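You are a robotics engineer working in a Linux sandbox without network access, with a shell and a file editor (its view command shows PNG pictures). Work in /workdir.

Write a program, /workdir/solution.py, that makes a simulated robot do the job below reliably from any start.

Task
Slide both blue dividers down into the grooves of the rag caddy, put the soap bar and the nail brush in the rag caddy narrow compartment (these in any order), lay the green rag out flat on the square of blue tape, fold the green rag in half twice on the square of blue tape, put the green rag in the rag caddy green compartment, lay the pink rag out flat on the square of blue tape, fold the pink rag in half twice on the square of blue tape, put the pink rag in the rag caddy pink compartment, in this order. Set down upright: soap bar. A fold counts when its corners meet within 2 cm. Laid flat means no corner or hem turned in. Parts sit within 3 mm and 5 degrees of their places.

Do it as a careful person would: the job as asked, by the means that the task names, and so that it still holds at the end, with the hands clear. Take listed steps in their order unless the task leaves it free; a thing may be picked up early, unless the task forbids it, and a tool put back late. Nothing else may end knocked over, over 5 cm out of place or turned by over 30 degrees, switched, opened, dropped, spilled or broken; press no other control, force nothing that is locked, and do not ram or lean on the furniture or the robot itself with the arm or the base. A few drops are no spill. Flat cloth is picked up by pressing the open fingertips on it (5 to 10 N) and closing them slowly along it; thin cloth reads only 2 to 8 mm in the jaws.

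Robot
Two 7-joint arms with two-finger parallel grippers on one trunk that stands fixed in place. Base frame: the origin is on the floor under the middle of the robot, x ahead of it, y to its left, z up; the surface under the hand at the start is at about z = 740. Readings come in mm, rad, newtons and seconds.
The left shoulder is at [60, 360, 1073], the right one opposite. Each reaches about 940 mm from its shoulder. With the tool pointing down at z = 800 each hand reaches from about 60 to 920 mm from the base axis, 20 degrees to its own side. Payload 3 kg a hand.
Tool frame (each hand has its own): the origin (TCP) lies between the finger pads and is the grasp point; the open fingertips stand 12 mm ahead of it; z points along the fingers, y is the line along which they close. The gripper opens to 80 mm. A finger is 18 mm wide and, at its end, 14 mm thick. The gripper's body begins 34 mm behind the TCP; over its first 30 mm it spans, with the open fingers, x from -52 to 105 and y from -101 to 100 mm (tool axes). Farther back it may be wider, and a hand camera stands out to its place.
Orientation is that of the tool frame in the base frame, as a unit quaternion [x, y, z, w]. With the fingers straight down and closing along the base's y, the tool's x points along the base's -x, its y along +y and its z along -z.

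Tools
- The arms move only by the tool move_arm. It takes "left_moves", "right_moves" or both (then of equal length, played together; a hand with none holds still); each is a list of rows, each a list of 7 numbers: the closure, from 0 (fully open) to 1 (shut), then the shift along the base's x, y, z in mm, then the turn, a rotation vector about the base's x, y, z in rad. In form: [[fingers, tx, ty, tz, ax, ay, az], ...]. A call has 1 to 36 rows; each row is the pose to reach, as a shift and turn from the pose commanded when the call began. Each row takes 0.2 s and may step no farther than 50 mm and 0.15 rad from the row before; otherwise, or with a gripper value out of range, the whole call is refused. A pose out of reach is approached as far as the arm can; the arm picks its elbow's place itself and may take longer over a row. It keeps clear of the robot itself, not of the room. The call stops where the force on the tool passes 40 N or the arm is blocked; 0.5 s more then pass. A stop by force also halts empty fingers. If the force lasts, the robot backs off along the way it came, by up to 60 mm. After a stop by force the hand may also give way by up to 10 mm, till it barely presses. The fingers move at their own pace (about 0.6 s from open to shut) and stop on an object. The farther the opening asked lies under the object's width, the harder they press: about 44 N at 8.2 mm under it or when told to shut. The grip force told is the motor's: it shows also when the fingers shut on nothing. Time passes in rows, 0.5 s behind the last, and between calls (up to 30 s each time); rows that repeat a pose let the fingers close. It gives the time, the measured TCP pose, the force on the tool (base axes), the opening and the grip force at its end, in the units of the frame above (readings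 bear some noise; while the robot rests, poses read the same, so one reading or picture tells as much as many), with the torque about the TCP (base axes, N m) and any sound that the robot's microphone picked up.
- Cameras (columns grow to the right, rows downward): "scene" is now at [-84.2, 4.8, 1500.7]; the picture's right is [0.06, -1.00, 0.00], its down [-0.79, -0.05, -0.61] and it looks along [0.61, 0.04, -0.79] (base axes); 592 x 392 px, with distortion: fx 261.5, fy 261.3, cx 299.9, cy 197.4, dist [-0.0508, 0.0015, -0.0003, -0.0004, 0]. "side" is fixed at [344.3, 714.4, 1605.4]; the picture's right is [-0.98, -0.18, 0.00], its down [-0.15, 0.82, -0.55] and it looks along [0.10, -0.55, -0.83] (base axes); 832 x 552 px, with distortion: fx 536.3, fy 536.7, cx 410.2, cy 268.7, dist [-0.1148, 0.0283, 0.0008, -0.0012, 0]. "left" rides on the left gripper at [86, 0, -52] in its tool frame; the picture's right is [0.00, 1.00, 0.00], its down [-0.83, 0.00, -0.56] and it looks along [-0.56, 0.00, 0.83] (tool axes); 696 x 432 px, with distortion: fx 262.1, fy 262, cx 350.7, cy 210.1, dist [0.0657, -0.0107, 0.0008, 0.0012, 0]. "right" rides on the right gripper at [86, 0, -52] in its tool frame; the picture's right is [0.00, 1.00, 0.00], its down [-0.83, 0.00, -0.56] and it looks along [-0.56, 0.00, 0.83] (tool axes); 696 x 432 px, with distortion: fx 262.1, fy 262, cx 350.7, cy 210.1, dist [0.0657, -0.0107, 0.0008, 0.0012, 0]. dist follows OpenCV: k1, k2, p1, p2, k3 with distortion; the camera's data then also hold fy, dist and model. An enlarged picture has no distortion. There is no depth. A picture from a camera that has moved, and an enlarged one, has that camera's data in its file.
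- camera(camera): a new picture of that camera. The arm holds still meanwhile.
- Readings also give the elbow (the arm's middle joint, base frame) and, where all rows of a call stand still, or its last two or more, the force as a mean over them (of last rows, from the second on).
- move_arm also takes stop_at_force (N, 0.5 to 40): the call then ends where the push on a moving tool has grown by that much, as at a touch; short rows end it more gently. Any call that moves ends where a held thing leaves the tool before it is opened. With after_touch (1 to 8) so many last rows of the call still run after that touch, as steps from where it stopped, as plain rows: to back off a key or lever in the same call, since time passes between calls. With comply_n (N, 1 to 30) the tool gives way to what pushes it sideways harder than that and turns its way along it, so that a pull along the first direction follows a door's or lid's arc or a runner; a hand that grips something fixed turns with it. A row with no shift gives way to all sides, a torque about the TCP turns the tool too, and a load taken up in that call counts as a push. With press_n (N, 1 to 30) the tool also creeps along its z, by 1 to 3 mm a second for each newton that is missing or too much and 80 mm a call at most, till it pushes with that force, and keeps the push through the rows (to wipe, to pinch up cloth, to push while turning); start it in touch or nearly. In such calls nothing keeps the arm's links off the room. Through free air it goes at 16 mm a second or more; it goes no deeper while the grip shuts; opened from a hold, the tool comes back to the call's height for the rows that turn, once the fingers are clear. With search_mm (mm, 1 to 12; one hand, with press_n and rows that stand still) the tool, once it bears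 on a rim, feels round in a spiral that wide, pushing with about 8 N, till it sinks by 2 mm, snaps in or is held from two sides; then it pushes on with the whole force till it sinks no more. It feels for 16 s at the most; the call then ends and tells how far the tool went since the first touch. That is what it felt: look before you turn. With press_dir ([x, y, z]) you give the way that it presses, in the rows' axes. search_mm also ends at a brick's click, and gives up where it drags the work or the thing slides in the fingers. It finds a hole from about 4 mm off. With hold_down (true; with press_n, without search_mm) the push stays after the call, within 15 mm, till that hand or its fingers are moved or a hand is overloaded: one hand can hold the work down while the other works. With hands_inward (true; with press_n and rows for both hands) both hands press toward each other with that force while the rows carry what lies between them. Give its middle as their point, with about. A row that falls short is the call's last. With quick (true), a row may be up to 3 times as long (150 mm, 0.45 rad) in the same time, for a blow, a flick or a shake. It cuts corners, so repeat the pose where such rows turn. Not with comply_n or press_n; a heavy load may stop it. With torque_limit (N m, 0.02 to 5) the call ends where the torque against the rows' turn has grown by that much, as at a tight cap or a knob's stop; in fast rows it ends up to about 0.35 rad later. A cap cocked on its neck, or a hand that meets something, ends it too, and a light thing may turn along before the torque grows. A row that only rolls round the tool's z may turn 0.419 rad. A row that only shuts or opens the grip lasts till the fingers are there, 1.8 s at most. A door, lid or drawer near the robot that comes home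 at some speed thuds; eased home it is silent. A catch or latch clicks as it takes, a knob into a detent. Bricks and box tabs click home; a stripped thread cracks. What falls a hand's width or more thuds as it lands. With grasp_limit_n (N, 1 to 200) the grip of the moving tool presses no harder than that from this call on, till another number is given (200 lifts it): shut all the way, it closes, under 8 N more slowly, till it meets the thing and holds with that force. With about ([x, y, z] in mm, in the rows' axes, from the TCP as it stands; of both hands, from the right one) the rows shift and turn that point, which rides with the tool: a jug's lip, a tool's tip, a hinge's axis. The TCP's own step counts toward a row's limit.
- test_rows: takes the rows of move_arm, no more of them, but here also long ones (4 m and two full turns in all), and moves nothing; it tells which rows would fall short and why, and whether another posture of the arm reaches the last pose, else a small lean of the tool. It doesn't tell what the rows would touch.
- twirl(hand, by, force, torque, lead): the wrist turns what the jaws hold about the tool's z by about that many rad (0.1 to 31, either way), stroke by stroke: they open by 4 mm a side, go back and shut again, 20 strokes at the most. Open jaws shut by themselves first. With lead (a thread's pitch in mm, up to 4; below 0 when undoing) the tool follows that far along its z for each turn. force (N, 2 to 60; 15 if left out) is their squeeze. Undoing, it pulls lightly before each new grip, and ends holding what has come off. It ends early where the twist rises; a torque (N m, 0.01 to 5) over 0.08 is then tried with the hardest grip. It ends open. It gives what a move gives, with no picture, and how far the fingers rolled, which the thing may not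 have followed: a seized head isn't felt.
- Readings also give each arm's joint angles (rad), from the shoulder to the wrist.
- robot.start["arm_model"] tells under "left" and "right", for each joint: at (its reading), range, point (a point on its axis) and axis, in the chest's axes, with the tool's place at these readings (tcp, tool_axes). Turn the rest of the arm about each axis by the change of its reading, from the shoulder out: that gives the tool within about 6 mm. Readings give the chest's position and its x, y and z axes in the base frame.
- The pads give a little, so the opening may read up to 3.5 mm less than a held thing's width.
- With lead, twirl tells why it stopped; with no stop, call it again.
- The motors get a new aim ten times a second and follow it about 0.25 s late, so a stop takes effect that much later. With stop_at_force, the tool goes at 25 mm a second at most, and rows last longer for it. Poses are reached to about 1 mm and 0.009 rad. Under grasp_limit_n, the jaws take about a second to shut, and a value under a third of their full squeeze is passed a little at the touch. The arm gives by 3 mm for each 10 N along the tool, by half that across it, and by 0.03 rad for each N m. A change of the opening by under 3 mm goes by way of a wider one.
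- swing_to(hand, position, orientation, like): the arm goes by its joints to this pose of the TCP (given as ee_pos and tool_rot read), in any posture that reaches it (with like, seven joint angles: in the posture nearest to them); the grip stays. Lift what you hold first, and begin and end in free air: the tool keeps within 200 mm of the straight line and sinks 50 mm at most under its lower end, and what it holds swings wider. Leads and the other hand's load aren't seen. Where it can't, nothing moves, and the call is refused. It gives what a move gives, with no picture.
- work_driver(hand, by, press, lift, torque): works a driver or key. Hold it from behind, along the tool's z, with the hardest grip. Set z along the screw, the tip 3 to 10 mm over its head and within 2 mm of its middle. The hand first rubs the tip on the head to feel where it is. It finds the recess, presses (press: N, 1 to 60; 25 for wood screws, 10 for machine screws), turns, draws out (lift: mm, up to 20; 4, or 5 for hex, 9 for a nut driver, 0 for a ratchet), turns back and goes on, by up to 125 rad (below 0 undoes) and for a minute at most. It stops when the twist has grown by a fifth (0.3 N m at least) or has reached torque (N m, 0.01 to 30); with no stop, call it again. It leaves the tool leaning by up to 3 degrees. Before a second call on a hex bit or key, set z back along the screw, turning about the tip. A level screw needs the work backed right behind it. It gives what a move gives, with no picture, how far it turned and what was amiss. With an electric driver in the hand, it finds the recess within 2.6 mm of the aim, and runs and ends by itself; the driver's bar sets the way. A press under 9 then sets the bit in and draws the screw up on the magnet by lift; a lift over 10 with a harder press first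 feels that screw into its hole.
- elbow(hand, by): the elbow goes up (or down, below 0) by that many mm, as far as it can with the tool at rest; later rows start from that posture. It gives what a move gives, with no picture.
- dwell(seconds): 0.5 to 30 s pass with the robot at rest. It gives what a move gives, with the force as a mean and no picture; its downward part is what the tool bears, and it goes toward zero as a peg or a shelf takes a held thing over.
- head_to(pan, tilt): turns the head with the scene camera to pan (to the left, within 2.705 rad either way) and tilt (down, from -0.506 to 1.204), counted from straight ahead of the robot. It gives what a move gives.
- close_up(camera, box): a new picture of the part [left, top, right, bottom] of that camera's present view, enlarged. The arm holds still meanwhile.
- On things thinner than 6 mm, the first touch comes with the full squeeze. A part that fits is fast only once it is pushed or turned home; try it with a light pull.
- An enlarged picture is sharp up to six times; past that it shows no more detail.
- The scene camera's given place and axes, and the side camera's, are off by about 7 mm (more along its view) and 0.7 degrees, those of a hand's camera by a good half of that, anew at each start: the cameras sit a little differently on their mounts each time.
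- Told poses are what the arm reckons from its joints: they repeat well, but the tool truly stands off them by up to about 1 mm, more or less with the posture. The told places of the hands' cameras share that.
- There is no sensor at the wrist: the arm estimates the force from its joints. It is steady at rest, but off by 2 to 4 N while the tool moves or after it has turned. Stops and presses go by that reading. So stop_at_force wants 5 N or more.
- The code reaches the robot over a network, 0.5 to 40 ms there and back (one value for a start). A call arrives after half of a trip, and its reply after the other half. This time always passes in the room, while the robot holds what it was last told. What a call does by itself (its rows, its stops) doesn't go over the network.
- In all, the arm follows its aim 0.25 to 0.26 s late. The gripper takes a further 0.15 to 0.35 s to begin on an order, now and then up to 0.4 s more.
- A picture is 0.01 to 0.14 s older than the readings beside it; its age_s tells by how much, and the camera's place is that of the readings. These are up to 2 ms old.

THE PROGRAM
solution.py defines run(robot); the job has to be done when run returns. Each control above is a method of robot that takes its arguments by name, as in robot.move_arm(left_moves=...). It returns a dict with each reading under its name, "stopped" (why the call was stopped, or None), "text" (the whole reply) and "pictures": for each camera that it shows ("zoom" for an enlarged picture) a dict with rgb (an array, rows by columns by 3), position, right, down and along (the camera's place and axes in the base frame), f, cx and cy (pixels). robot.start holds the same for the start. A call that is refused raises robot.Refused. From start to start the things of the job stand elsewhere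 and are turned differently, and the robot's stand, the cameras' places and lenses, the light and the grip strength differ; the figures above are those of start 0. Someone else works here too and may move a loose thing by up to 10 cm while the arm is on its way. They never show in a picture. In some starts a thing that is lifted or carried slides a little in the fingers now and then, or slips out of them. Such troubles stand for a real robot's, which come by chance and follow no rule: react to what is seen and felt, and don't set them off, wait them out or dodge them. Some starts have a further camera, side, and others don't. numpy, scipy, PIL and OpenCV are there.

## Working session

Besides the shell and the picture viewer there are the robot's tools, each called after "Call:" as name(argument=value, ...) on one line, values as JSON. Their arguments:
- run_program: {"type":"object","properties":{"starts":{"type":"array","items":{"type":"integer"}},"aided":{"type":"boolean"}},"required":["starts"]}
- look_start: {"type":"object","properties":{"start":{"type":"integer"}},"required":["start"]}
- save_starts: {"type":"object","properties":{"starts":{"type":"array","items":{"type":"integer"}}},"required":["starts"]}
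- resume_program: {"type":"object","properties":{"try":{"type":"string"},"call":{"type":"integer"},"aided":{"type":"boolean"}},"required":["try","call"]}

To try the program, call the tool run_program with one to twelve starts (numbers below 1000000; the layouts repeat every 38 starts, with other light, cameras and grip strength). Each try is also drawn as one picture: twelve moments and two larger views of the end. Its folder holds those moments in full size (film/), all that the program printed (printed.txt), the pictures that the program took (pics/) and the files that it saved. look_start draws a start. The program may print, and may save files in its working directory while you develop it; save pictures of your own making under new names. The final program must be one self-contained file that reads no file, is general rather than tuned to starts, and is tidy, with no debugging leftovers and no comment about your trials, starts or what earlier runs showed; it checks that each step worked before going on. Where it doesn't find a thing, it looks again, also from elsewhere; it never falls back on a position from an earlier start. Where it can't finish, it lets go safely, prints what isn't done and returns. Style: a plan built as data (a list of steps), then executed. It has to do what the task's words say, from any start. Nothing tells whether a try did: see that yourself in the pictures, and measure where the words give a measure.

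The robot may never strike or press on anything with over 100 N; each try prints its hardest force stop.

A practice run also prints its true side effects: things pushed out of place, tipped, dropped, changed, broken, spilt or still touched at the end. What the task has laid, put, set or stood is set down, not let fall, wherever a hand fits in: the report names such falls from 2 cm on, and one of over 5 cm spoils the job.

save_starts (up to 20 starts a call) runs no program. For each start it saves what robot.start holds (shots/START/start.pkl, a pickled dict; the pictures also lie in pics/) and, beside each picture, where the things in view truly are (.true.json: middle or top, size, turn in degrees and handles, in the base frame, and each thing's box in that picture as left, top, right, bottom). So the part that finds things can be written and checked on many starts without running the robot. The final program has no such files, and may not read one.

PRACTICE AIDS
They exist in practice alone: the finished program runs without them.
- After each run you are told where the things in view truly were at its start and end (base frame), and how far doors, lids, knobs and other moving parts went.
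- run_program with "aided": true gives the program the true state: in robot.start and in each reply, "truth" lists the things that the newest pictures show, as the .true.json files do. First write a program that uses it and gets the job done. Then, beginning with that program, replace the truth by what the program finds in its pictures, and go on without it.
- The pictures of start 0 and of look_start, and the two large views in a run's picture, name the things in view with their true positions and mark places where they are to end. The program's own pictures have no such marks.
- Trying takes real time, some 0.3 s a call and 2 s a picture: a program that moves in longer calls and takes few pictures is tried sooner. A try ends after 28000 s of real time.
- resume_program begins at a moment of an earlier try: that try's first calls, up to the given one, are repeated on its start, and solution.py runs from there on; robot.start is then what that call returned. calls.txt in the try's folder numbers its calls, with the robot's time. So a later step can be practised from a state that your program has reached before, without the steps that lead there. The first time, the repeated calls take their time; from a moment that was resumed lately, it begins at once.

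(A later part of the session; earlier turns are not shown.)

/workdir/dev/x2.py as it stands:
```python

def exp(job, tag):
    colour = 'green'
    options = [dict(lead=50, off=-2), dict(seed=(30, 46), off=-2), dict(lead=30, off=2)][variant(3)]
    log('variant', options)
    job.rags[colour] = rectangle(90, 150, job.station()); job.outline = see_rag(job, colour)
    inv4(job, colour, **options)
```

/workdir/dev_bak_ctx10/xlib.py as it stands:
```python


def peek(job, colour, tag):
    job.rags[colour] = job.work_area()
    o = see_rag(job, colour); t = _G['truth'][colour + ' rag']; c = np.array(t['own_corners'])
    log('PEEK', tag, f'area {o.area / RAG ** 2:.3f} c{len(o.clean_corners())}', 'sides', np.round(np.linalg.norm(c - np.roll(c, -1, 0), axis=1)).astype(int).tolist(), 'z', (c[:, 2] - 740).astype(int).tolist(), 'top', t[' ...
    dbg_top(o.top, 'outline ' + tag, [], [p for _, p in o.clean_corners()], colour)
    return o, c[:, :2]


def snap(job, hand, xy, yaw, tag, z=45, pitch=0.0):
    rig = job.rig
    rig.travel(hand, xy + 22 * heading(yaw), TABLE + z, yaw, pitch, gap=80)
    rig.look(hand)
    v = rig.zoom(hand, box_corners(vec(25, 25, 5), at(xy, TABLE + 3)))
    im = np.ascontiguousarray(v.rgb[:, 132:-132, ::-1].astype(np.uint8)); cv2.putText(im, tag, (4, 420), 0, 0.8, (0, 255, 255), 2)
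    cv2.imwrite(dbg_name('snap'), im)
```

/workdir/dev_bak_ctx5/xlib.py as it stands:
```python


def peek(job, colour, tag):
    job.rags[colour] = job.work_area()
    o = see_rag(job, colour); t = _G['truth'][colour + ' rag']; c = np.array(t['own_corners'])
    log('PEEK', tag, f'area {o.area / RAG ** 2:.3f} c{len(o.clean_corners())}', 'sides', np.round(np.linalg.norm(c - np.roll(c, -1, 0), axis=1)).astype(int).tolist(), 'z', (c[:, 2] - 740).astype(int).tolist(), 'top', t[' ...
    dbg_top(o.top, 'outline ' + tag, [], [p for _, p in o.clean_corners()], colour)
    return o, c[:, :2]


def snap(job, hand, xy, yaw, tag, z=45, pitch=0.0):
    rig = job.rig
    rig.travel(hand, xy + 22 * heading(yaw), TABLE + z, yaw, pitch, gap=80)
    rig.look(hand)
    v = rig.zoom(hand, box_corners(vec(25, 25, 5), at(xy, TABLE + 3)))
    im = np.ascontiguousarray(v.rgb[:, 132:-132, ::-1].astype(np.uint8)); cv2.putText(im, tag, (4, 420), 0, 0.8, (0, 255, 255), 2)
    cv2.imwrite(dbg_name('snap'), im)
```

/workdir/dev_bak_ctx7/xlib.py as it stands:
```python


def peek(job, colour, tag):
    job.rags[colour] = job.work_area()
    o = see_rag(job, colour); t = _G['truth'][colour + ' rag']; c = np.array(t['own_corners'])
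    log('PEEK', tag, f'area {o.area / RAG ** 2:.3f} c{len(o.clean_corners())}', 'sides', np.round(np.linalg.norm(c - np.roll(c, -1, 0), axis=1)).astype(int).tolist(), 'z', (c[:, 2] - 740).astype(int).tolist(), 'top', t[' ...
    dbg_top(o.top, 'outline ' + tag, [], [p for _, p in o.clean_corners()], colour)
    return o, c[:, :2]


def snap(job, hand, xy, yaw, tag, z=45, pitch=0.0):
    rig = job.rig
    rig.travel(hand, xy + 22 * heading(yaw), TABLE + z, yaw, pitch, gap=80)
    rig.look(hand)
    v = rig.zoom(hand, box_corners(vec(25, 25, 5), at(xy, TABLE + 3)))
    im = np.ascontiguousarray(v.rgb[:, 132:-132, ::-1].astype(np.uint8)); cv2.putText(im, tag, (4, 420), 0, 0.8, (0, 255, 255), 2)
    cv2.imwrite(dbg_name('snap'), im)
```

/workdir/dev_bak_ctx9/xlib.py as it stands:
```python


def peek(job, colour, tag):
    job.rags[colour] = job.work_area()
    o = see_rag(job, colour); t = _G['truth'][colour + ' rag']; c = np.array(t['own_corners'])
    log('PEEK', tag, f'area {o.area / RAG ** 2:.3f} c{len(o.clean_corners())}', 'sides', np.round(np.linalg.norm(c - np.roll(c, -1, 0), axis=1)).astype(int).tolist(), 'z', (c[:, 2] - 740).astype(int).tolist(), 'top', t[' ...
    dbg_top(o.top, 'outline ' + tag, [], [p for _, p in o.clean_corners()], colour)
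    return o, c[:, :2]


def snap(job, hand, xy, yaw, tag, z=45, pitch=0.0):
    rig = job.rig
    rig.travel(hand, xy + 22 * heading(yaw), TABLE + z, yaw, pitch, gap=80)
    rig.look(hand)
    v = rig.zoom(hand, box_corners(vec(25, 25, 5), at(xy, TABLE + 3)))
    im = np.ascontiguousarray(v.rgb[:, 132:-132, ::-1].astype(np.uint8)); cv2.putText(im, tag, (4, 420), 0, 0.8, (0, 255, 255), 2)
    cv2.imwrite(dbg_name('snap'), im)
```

View /tmp/m.png

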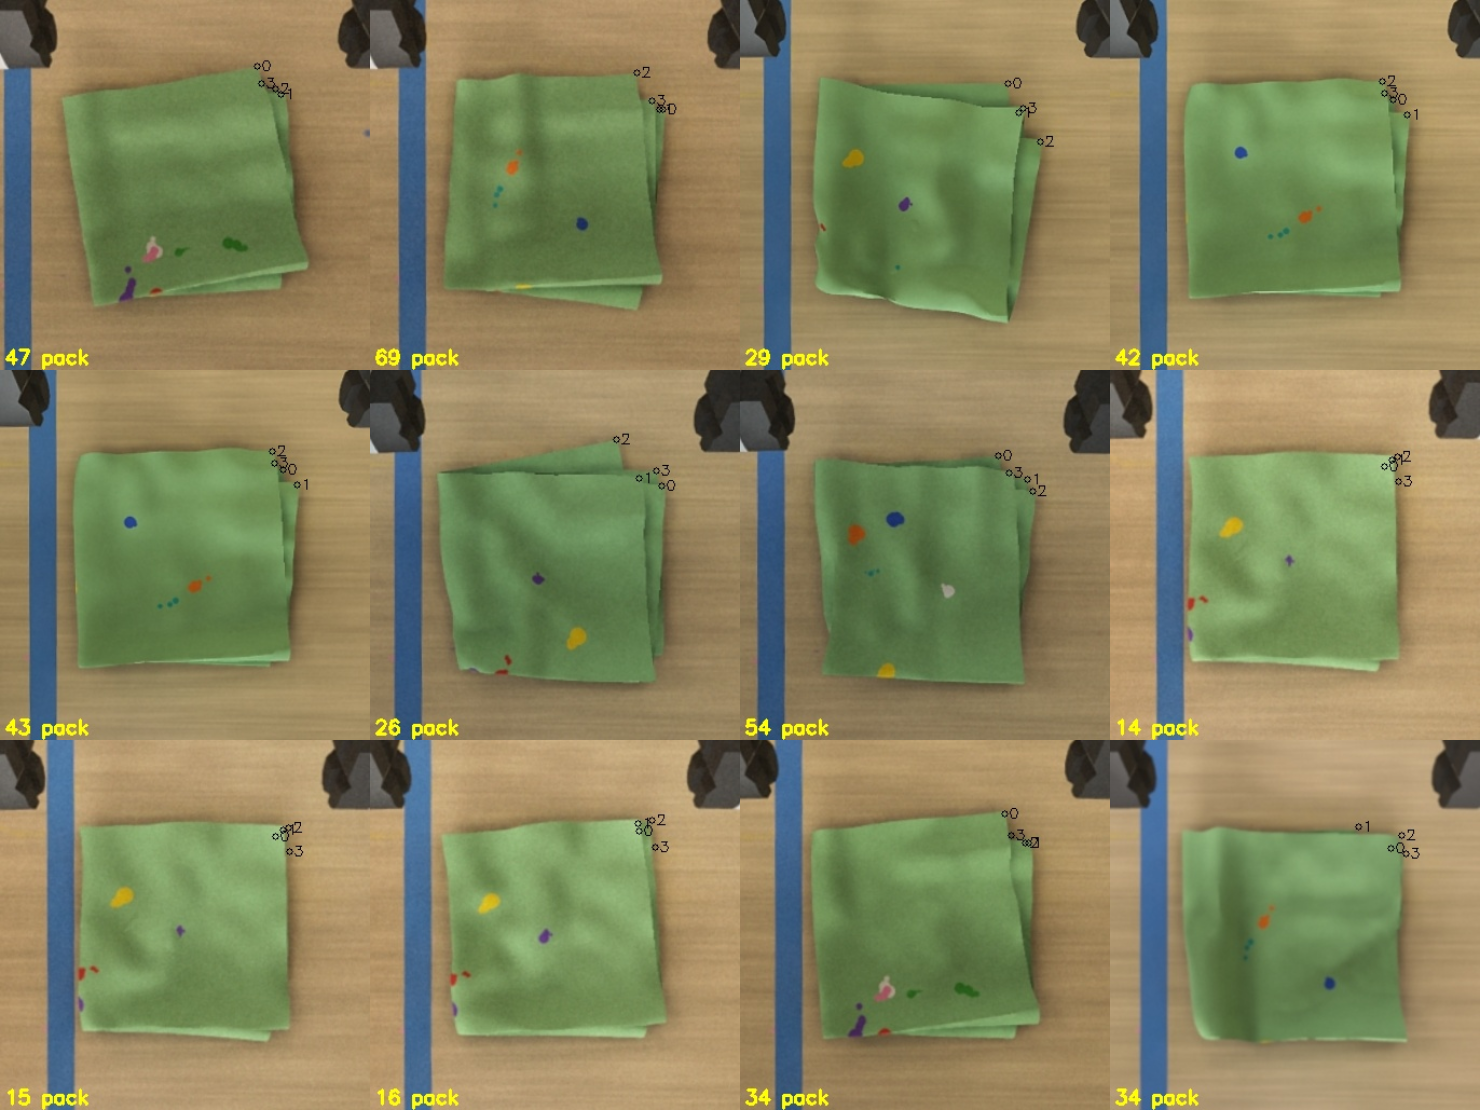

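```bash
cd /workdir/dev; ls -la; wc -l p*.py xlib.py x2.py
```

```text
total 396
drwxr-xr-x  3 agent agent  4096 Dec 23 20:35 .
drwxr-xr-x 11 agent agent  4096 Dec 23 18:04 ..
-rwxr-xr-x  1 agent agent   193 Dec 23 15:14 b.sh
-rw-r--r--  1 agent agent   350 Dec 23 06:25 build.py
-rwxr-xr-x  1 agent agent   168 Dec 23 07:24 bv.sh
-rw-r--r--  1 agent agent     1 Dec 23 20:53 counter
-rw-r--r--  1 agent agent 11450 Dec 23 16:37 dbg.py
-rw-r--r--  1 agent agent  2078 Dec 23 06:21 ik.py
-rw-r--r--  1 agent agent  1386 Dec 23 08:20 ikpose.py
-rw-r--r--  1 agent agent   377 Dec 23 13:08 lg.py
-rw-r--r--  1 agent agent   610 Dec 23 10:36 lint.py
-rw-r--r--  1 agent agent  1237 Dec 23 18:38 mkres.py
-rw-r--r--  1 agent agent   955 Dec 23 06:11 mont.py
-rw-r--r--  1 agent agent   588 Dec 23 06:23 off.py
-rw-r--r--  1 agent agent  1789 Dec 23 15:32 offv.py
drwxr-xr-x  2 agent agent  4096 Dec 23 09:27 old
-rw-r--r--  1 agent agent  9563 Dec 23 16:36 p1_base.py
-rw-r--r--  1 agent agent 13516 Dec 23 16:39 p2_rig.py
-rw-r--r--  1 agent agent 10616 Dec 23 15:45 p3_fit.py
-rw-r--r--  1 agent agent  1714 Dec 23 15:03 p4_cal.py
-rw-r--r--  1 agent agent 15583 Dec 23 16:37 p5_slide.py
-rw-r--r--  1 agent agent 14175 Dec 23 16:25 p6_parts.py
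-rw-r--r--  1 agent agent 18057 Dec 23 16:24 p6_recover.py
-rw-r--r--  1 agent agent 10613 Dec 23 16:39 p7_a_see.py
-rw-r--r--  1 agent agent 11092 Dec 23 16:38 p7_b_hang.py
-rw-r--r--  1 agent agent  8910 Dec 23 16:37 p7_c_flat.py
-rw-r--r--  1 agent agent  8218 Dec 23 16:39 p7_d_fold.py
-rw-r--r--  1 agent agent  1621 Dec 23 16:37 p9_plan.py
-rw-r--r--  1 agent agent  1917 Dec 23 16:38 p9_run.py
-rw-r--r--  1 agent agent  1417 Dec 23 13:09 pairs.py
-rw-r--r--  1 agent agent   734 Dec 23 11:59 plan_cloth.py
-rw-r--r--  1 agent agent  1638 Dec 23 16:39 plan_full.py
-rw-r--r--  1 agent agent   856 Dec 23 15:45 plan_rigid.py
-rw-r--r--  1 agent agent  2072 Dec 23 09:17 plan_view.py
-rwxr-xr-x  1 agent agent   254 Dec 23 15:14 res.sh
-rw-r--r--  1 agent agent  1805 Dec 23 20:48 res_run.py
-rwxr-xr-x  1 agent agent   269 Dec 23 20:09 rs.sh
-rw-r--r--  1 agent agent  1544 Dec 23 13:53 scans.py
-rw-r--r--  1 agent agent   436 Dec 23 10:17 sum.py
-rw-r--r--  1 agent agent  1353 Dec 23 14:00 t_air.py
-rw-r--r--  1 agent agent  3125 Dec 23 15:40 t_arm.py
-rw-r--r--  1 agent agent  1080 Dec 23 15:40 t_arm2.py
-rw-r--r--  1 agent agent   768 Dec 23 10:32 t_b.py
-rw-r--r--  1 agent agent  1748 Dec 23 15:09 t_brush.py
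-rw-r--r--  1 agent agent  1332 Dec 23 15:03 t_cal.py
-rw-r--r--  1 agent agent   334 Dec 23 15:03 t_cal2.py
-rw-r--r--  1 agent agent  1695 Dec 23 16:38 t_cloth.py
-rw-r--r--  1 agent agent  1924 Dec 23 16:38 t_cloth2.py
-rw-r--r--  1 agent agent  1011 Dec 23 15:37 t_dls.py
-rw-r--r--  1 agent agent  1560 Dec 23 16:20 t_found.py
-rw-r--r--  1 agent agent  1609 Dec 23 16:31 t_hem.py
-rw-r--r--  1 agent agent   898 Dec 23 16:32 t_hem2.py
-rw-r--r--  1 agent agent  1627 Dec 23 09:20 t_hull.py
-rw-r--r--  1 agent agent   651 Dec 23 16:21 t_j2.py
-rw-r--r--  1 agent agent   526 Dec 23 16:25 t_j3.py
-rw-r--r--  1 agent agent  1136 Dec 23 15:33 t_jaws.py
-rw-r--r--  1 agent agent   793 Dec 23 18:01 t_m.py
-rw-r--r--  1 agent agent  1034 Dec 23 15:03 t_pack.py
-rw-r--r--  1 agent agent  1378 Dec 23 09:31 t_plan.py
-rw-r--r--  1 agent agent   628 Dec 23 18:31 t_s.py
-rw-r--r--  1 agent agent   977 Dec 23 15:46 t_sv.py
-rw-r--r--  1 agent agent   410 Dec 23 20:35 t_z.py
-rw-r--r--  1 agent agent  1588 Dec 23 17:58 tr2.py
-rw-r--r--  1 agent agent     3 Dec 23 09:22 var.py
-rw-r--r--  1 agent agent  2361 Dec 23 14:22 x1.py
-rw-r--r--  1 agent agent   296 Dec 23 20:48 x2.py
-rw-r--r--  1 agent agent 23833 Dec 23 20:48 xlib.py
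   267 p1_base.py
   284 p2_rig.py
   205 p3_fit.py
    30 p4_cal.py
   339 p5_slide.py
   310 p6_parts.py
   329 p6_recover.py
   221 p7_a_see.py
   213 p7_b_hang.py
   175 p7_c_flat.py
   150 p7_d_fold.py
    34 p9_plan.py
    54 p9_run.py
    25 pairs.py
    22 plan_cloth.py
    35 plan_full.py
    22 plan_rigid.py
    32 plan_view.py
   399 xlib.py
     7 x2.py
  3153 total
```

```bash
cd /workdir/dev; cat p7_d_fold.py; cat p7_a_see.py
```

```text
# ---------------------------------------------------------------- folding a rag and stowing it

HALF = RAG / 2


def outline_in(job, view, colour, centre, span, z):
    """The outline of the rag, or of as much of it as a hand's picture shows, taken at the height z."""
    top = TopView(view, centre - span, centre + span, TABLE + z, 0.7)
    mask = rag_mask(job, top, colour)
    if mask.sum() < 8000:
        raise Dropped
    return Outline(top, mask)


def side_grips(corners):
    """Where the hands pinch a flat rag in the middle of its left and right hems."""
    ends = {"left": (corners[0] + corners[3]) / 2, "right": (corners[1] + corners[2]) / 2}
    across = unit(ends["left"] - ends["right"])
    return {h: (ends[h] - SIGN[h] * 18 * across, facing(h) + wrap(bearing(across) - QUARTER)) for h in HANDS}


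def fold_once(job, colour):
    """Lifts the flat rag along its middle line and lays it down doubled, with its hems away from the robot."""
    rig = job.rig
    corners = np.array([corner.point for corner in square_corners(job, job.outline)])
    rig.move({h: [Aim(at(eased(h, xy), TABLE + 190), yaw, 0, 0, 30)] for h, (xy, yaw) in side_grips(corners).items()}, rest=1)
    for hand, pair in zip(HANDS, ((0, 3), (1, 2))):
        found = outline_in(job, rig.look(hand), colour, corners.mean(axis=0), 190, 1.5).corners()
        for k in pair:
            nearest = min(found, key=lambda corner: norm(corner.point - corners[k]), default=None)
            if nearest is None or norm(nearest.point - corners[k]) > 14:
                raise Dropped
            dbg_corner(colour, corners[k], nearest.point)  #D
            if nearest.flaw < 1:
                corners[k] = (corners[k] + nearest.point) / 2
    grips = side_grips(corners)
    half = norm(grips["left"][0] - grips["right"][0]) / 2
    pinch(rig, grips, 30, good=(0.9, 8.5))
    x, y = max(job.square[0], 440), job.station()[1]
    carry(rig, {h: [height(TABLE + 60, pace=25), height(TABLE + 155, pace=40),
                    Aim((x + 160, y + SIGN[h] * half, TABLE + 150), facing(h))] for h in HANDS})
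    ramp = ((160, 132, 48), (60, 85, 30), (-45, 32, 30), (-55, 25, 10))
    carry(rig, {h: [Aim((x + dx, None, TABLE + dz), pace=pace) for dx, dz, pace in ramp] for h in HANDS})
    rig.move({h: [Aim(gap=20)] for h in HANDS})
    rig.move({h: [Aim((x - 75, None, TABLE + 50), pace=15), height(TABLE + 120)] for h in HANDS})
    job.rags[colour] = rectangle(HALF / 2 + 20, HALF, (x, y))
    job.outline = see_rag(job, colour)
    depth, length = sorted(cv2.minAreaRect(job.outline.hull.astype(np.float32))[1])
    log('   strip box', round(depth, 1), round(length, 1), round(job.outline.area / RAG ** 2, 3))  #D
    if not (HALF - 14 < depth < HALF + 9 and RAG - 12 < length < RAG + 11 and job.outline.area > 0.455 * RAG ** 2):
        dbg_strip(job.outline, colour, np.r_[job.outline.centre, 0], job.outline.body, np.zeros(2))  #D
        raise Dropped


def hem_of_strip(outline, colour):
    """The middle of the doubled rag's far edge and that edge's slant, as a pose."""
    far = outline.edge[(outline.edge[:, 0] > outline.centre[0] + 25) & (np.abs(outline.edge[:, 1] - outline.centre[1]) < 105)]
    slant = -math.atan(np.polyfit(far[:, 1], far[:, 0], 1)[0])
    pose = np.r_[far.mean(axis=0), slant]
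    own = to_own(pose, outline.body)
    sides = np.percentile(own[(own[:, 0] > -45) & (own[:, 0] < -5), 1], (1, 99))
    dbg_strip(outline, colour, pose, own, sides)  #D
    return np.r_[to_world(pose, vec(0, sides.mean())), slant]


def fold_again(job, colour):
    """Lifts the doubled rag along its short middle line and lays it down in four layers, with the fold to the left."""
    rig, hem = job.rig, hem_of_strip(job.outline, colour)
    insets = {"left": -108.0, "right": -20.0}
    yaws = {"left": 0.0, "right": math.pi}
    pinch(rig, {h: (to_world(hem, vec(insets[h], 0)), yaws[h] + hem[2]) for h in HANDS}, 56, -0.38, 2.0, (3.2, 8.5))
    y = job.square[1]
    carry(rig, {h: [height(TABLE + 60, pace=25), height(TABLE + 148, pace=35),
                    Aim((hem[0] + insets[h], y - 130, None), yaws[h], roll=-SIGN[h] * 0.5, pace=30)] for h in HANDS}, rest=2)
    ramp = ((-130, 134, 0.5), (20, 102, 0.5), (80, 70, 0.45), (110, 32, 0.1))
    carry(rig, {h: [Aim((None, y + dy, TABLE + dz), roll=-SIGN[h] * roll, pace=25) for dy, dz, roll in ramp] for h in HANDS})
    rig.move({h: [Aim(gap=24)] for h in HANDS})
    rig.move({h: [height(TABLE + 80, roll=0, pace=20),
                  Aim((hem[0] + insets[h] - SIGN[h] * 44, y + 90 + SIGN[h] * 150, TABLE + 190))] for h in HANDS})
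    job.rags[colour] = rectangle(HALF / 2, HALF / 2, (hem[0] - 64, y + 52))
    see_pack(job, colour)


def see_pack(job, colour):
    """The twice folded rag from straight above. It has to be as small and as square as it is when its corners meet."""
    centre = see_rag(job, colour).centre
    job.rig.travel("left", centre + (42, 0), TABLE + 145, 0.0, 0.59, gap=80)
    pack = outline_in(job, job.rig.look("left"), colour, centre, 120, 6)
    dbg_pack(pack, colour)  #D
    short, long = sorted(cv2.minAreaRect(pack.hull.astype(np.float32))[1])
    log('   pack box', round(short, 1), round(long, 1), 'fill', round(pack.area / short / long, 3))  #D
    if not (HALF - 14 < short < HALF + 9 and long < HALF + 16 and pack.area > 0.88 * short * long):
        raise Dropped
    return pack


def way_in(middle, across):
    """The way along which the left hand best draws a rag into the compartment, and the hand's yaw for it."""
    def ease(way):
        yaw = easy_yaw("left", middle, bearing(way) - QUARTER, 2 * math.pi)
        room = min(min(200 * wrist_room("left", xy, yaw), reach_of("left", xy) - 300, 820 - reach_of("left", xy), 90)
                   for xy in (middle - 135 * way, middle + 60 * way))
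        return room - 10 * abs(yaw), way, yaw

    return max((ease(side * heading(across)) for side in (-1, 1)), key=lambda choice: choice[0])[1:]


def stow(job, colour):
    """Takes the folded rag at its fold, draws it over the caddy's wall and lets it down in its compartment."""
    rig, caddy = job.rig, job.caddy
    locate(job, caddy, "left")
    place_caddy(job)
    for gap in (46, 56, 64):
        pack = see_pack(job, colour)
        grip = vec(np.mean(pack.extent(vec(1, 0))), pack.extent(vec(0, 1))[1] + 16 - gap / 2)
        rig.travel("left", grip, TABLE + 35, 0.0, 0.0, -0.06, gap)
        press(rig, {"left": grip}, TOUCH + 0.5)
        rig.go("left", Aim(gap=0))
        say(rig, 'pack pinched', 'left')  #D
        if rig.width("left") > 3:
            break
        open_hands(rig, ["left"], gap)
    middle = caddy.spot((0, MATS[colour]))
    way, yaw = way_in(middle, caddy.pose[2])
    carry(rig, {"left": [Aim((None, grip[1] - 30, TABLE + 80), roll=0, pace=25), Aim((None, grip[1] - 60, TABLE + 165), pace=30),
                         height(TABLE + 205), Aim(at(middle - 135 * way, TABLE + 205), yaw, gentle=True),
                         height(TABLE + 155, pace=25)]}, rest=2)
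    ramp = ((-110, 145), (-40, 105), (20, 85), (58, 60), (60, 32))
    carry(rig, {"left": [Aim(at(middle + s * way, TABLE + dz), pace=20) for s, dz in ramp]})
    rig.go("left", Aim(at(middle + 54 * way, TABLE + 32), gap=18))
    rig.go("left", height(TABLE + 90, pace=25), height(TABLE + 160, gap=80))
    job.rags.pop(colour, None)
    if not is_stowed(job, colour):
        raise Dropped


def is_stowed(job, colour):
    """Whether nothing of the rag shows on the walls round its compartment."""
    caddy, y = job.caddy, MATS[colour]
    locate(job, caddy, "left")
    view = job.rig.wide["left"]
    keep([view], 'stowed', caddy=caddy.pose, colour=colour); dbg_spread('STOWED', colour, caddy.pose, (0, y))  #D
    steps = np.arange(-80, 81, 2)
    ends = [(groove, FLOOR + 2 * DIVIDER[2]) for groove in GROOVES] + [(-196.5, RIM)]
    walls = [lattice((-86.5, 86.5), y + steps, (RIM,))] + [lattice(steps, (end,), (z,)) for end, z in ends if abs(end - y) < 90]
    tint = view.tint(view.sample(view.project(carried(frame_of(caddy.pose), np.concatenate(walls)))[None]))
    log('   on the walls', np.count_nonzero(has_colour(tint, colour)))  #D
    return np.count_nonzero(has_colour(tint, colour)) < 12


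# ---------------------------------------------------------------- a rag on the table

RAG = 266.0

# A tip of an outline. Its flaw is under 1 if it is square, has straight sides and is not cut short.
Corner = collections.namedtuple("Corner", "index point flaw")


class Outline:
    """A rag seen from above: its edge as points 2 mm apart, counterclockwise, and the places that it covers."""

    def __init__(self, top, mask):
        self.top = top  #D
        contour = max(cv2.findContours(mask.astype(np.uint8), cv2.RETR_EXTERNAL, cv2.CHAIN_APPROX_NONE)[0], key=len)
        edge = top.world(ndimage.gaussian_filter1d(contour[:, 0, ::-1].astype(float), 1.0, axis=0, mode="wrap"))
        if cv2.contourArea(edge.astype(np.float32), True) < 0:
            edge = edge[::-1]
        edge = np.r_[edge, edge[:1]]
        walked = np.r_[0, np.cumsum(np.linalg.norm(np.diff(edge, axis=0), axis=1))]
        self.edge = np.stack([np.interp(np.arange(0, walked[-1], 2.0), walked, edge[:, k]) for k in (0, 1)], -1)
        self.body = top.grid[mask]
        self.area = len(self.body) * top.step ** 2
        self.centre = self.body.mean(axis=0)
        self.hull = cv2.convexHull(self.edge.astype(np.float32))[:, 0].astype(float)

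    def stretch(self, first, last):
        return self.edge.take(np.arange(first, last + 1), axis=0, mode="wrap")

    def bends(self, arm):
        """How far the edge turns to the left at each point, between the points arm mm before and after it."""
        ahead = np.roll(self.edge, -int(arm / 2), axis=0) - self.edge
        behind = self.edge - np.roll(self.edge, int(arm / 2), axis=0)
        return wrap(np.arctan2(ahead[:, 1], ahead[:, 0]) - np.arctan2(behind[:, 1], behind[:, 0]))

    def covers(self, point):
        return cv2.pointPolygonTest(self.edge.astype(np.float32), tuple(map(float, point)), False) > 0

    def corners(self):
        """The tips of the outline, counterclockwise."""
        bends, corners = self.bends(24), []
        for index in np.nonzero((bends > 0.7) & (bends >= ndimage.maximum_filter1d(bends, 21, mode="wrap")))[0]:
            sides = [self.stretch(index - 19, index - 5), self.stretch(index + 5, index + 19)]
            ways = [unit(side[-5:].mean(axis=0) - side[:5].mean(axis=0)) for side in sides]
            point, flaw = self.edge[index], abs(wrap(bearing(ways[1]) - bearing(ways[0])) - QUARTER) / 0.45
            if flaw < 2:
                normals = np.array([left_of(way) for way in ways])
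                crossing = np.linalg.solve(normals, [side.mean(axis=0) @ n for side, n in zip(sides, normals)])
                cut = np.linalg.norm(self.stretch(index - 5, index + 5) - crossing, axis=1).min()
                flaw = max(flaw, cut / 6, *(np.ptp(side @ n) / 7 for side, n in zip(sides, normals)))
                point = crossing if flaw < 1 else point
            corners.append(Corner(index, point, min(flaw, 2.0)))
        return corners

    def bow(self, first, second):
        """How far the edge between two corners strays from the straight line."""
        between = self.stretch(first.index, second.index + len(self.edge) * (second.index < first.index))
        return np.abs((between - first.point) @ left_of(unit(second.point - first.point))).max()

    def hems(self):
        """Stretches of the edge that may be whole hems, as (flaw, first corner, second corner); the rag is on their left."""
        hems = []
        for first, second in itertools.permutations(self.corners(), 2):
            length, bow = norm(second.point - first.point), self.bow(first, second)
            if 222 < length < 282 and bow < 28:
                hems.append((first.flaw + second.flaw + abs(length - RAG + 4) / 15 + bow / 12, first, second))
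        return hems

    def extent(self, way):
        along = self.body @ way
        return np.percentile(along, 0.1), np.percentile(along, 99.9)


def rag_mask(job, top, colour):
    """The largest patch of the colour outside the caddy, together with the stains on it."""
    mask = top.mask(colour) & ~in_box(to_own(job.caddy.pose, top.grid), *np.add(CADDY_OUTER, 4))
    labels, count = ndimage.label(ndimage.binary_opening(mask))
    if not count:
        return mask & False
    mask = labels == 1 + np.argmax(np.bincount(labels.ravel())[1:])
    on_tape = np.abs(np.abs(to_own(job.square, top.grid)).max(axis=-1) - (TAPE_OUTER + TAPE_INNER) / 2) < 14
    stained = (np.linalg.norm(top.tint[..., :2], axis=-1) > 0.22) & ~on_tape & ~top.mask("green") & ~top.mask("pink")
    stained &= ndimage.distance_transform_edt(~mask) * top.step < 14
    labels, _ = ndimage.label(ndimage.binary_closing(mask | ndimage.binary_opening(stained, iterations=2), iterations=2))
    return ndimage.binary_fill_holes(labels == np.bincount(labels[mask]).argmax())


def sight_rag(job, colour):
    """The outline of a rag on the table, from the scene camera; None if it does not show there."""
    rig = job.rig
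    rig.park()
    low, high = job.bench()
    for pan in (None, None, -0.3, 0.35, 0.06):
        if pan is not None:
            rig.call("head_to", pan=pan, tilt=0.9)
            rig.look("scene")
        if colour not in job.rags:
            survey(job, job.caddy)
            top = TopView(rig.overview(low + (60, 0), high - (60, 150)), low - 30, high, TABLE + 10, 3.0)
            body = top.grid[rag_mask(job, top, colour)]
            if len(body) < 400:
                continue
            job.rags[colour] = body
        near = job.rags.pop(colour)
        corners = near.min(axis=0) - 45, near.max(axis=0) + 45
        top = TopView(rig.overview(*corners), *corners, TABLE + 1.5, 1.0)
        mask = rag_mask(job, top, colour)
        if mask.sum() > 4000 and not (mask[[1, -2]].any() or mask[:, [1, -2]].any()):
            outline = Outline(top, mask)
            job.rags[colour] = outline.hull
            return outline
    return None


def see_rag(job, colour):
    """The outline of a rag, which is fetched to the table first if it has fallen into the caddy."""
    for _ in range(4):
        outline = sight_rag(job, colour)
        if outline:
            return outline
        fish_out(job, colour)
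    raise Trouble(f"the {colour} rag is not in sight")


def fish_out(job, colour):
    """Pinches where the caddy shows most of the rag's colour, and lays what comes up on the table."""
    rig, caddy = job.rig, job.caddy
    place_caddy(job)
    locate(job, caddy, "left")
    top = TopView(rig.look("left"), caddy.pose[:2] - 220, caddy.pose[:2] + 220, TABLE + 20, 2.0)
    shares = ndimage.uniform_filter(1.0 * top.mask(colour), 25)
    spots = [(top.lookup(shares, caddy.spot((x, y + dy))) * (0.5 if mat == colour else 1.0), (x, y + dy))
             for mat, y in MATS.items() for x in (-45, 0, 45) for dy in (-50, 0, 50)]
    xy = caddy.spot(max(spots, key=lambda spot: spot[0] + job.chance.uniform(0, 0.3))[1])
    rig.travel("left", xy, TABLE + 85, easy_yaw("left", xy, caddy.pose[2] + QUARTER), gap=40)
    rig.go("left", height(TOUCH + FLOOR, pace=4), stop_at_force=9)
    rig.go("left", Aim(gap=0))
    rig.go("left", height(TABLE + 120, pace=20), height(TABLE + 330))
    set_down_cloth(job)


# ---------------------------------------------------------------- pinching and carrying cloth


def touch_level(pitch=0.0):
    """The height at which the fingertips press on the cloth with some 5 to 10 N."""
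    return TABLE + TIP * math.cos(pitch) + 9 * abs(math.sin(pitch))


def hover(rig, grips, gap, pitch=0.0):
    """Brings the hands down over their places, each from its own side; grips gives each hand's place and yaw."""
    paths = {}
    for hand, (xy, yaw) in grips.items():
        aside = vec(0, SIGN[hand] * 90) - 50 * heading(yaw) if pitch else vec(0, 0)
        paths[hand] = [Aim(at(eased(hand, xy + aside), TABLE + 190), yaw, pitch, 0, gap),
                       Aim(at(eased(hand, xy, 295), TABLE + 75)), Aim(at(xy, touch_level(pitch) + 18), pace=30)]
    rig.move(paths, rest=1)
    if any(norm(rig.place(hand)[:2] - xy) > 8 for hand, (xy, _) in grips.items()):
        raise Dropped


def press(rig, places, level):
    """Sets the fingertips softly on the cloth at each hand's place."""
    for _ in range(2):
        if not rig.move({h: [Aim(at(xy, level + 6), pace=6), height(level, pace=1.6)] for h, xy in places.items()}, rest=1):
            return


def pinch(rig, grips, gap, pitch=0.0, depth=0.0, good=(0.9, 80.0)):
    """Presses the open fingertips on the cloth and closes them along it, again till the opening is a good one."""
    hover(rig, grips, gap, pitch)
    hands, level = list(grips), touch_level(pitch) - depth
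    for retry, shift in enumerate((0, 0, 3, -3)):
        if retry:
            wider = gap + 4 + 2 * retry
            rig.move({h: [Aim(gap=wider if holds_cloth(rig, h) else 0), height(level + 14, pace=6), Aim(gap=wider)]
                      for h in hands}, rest=1)
        press(rig, {h: grips[h][0] + shift * left_of(heading(grips[h][1])) for h in hands}, level - 0.5 * retry)
        say(rig, 'pressed', *hands)  #D
        if rig.move({h: [Aim(gap=0)] for h in hands}):
            rig.move({h: [Aim(gap=0)] for h in hands})
        say(rig, 'pinched', *hands)  #D
        hands = [h for h in hands if not good[0] < rig.width(h) < good[1]]
        if not hands:
            return
    if not all(holds_cloth(rig, hand) for hand in hands):
        raise Dropped


def holds_cloth(rig, hand):
    return rig.gap[hand] < 1 and rig.width(hand) > 0.9


def carry(rig, paths, rest=0):
    """Moves hands that hold cloth."""
    holders = [hand for hand in paths if rig.gap[hand] < 1]
    if rig.move(paths, rest=rest) or not all(holds_cloth(rig, hand) for hand in holders):
        raise Dropped


def open_hands(rig, hands, gap):
    rig.move({h: [Aim(gap=gap)] for h in hands})
    rig.move({h: [height(rig.place(h)[2] + 30, pace=15)] for h in hands})


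def set_down_cloth(job):
    """Lays down whatever cloth the hands still hold, and opens them."""
    rig = job.rig
    holders = [hand for hand in HANDS if holds_cloth(rig, hand)]
    if len(holders) == 1 and rig.place(holders[0])[2] > TABLE + 60:
        hand = holders[0]
        open_hands(rig, [OTHER[hand]], 60)
        rig.park(OTHER[hand])
        x, y = job.station()
        rig.go(hand, height(max(rig.place(hand)[2], TABLE + 330)), Aim((650, y, TABLE + 330), facing(hand), 0, 0),
               Aim((470, y, TABLE + 35), pace=30))
    elif holders:
        rig.move({h: [Aim((None, None, min(rig.place(h)[2], TABLE + 60)), pitch=0, roll=0, pace=30)] for h in holders})
    open_hands(rig, HANDS, 40)
    rig.park()
```

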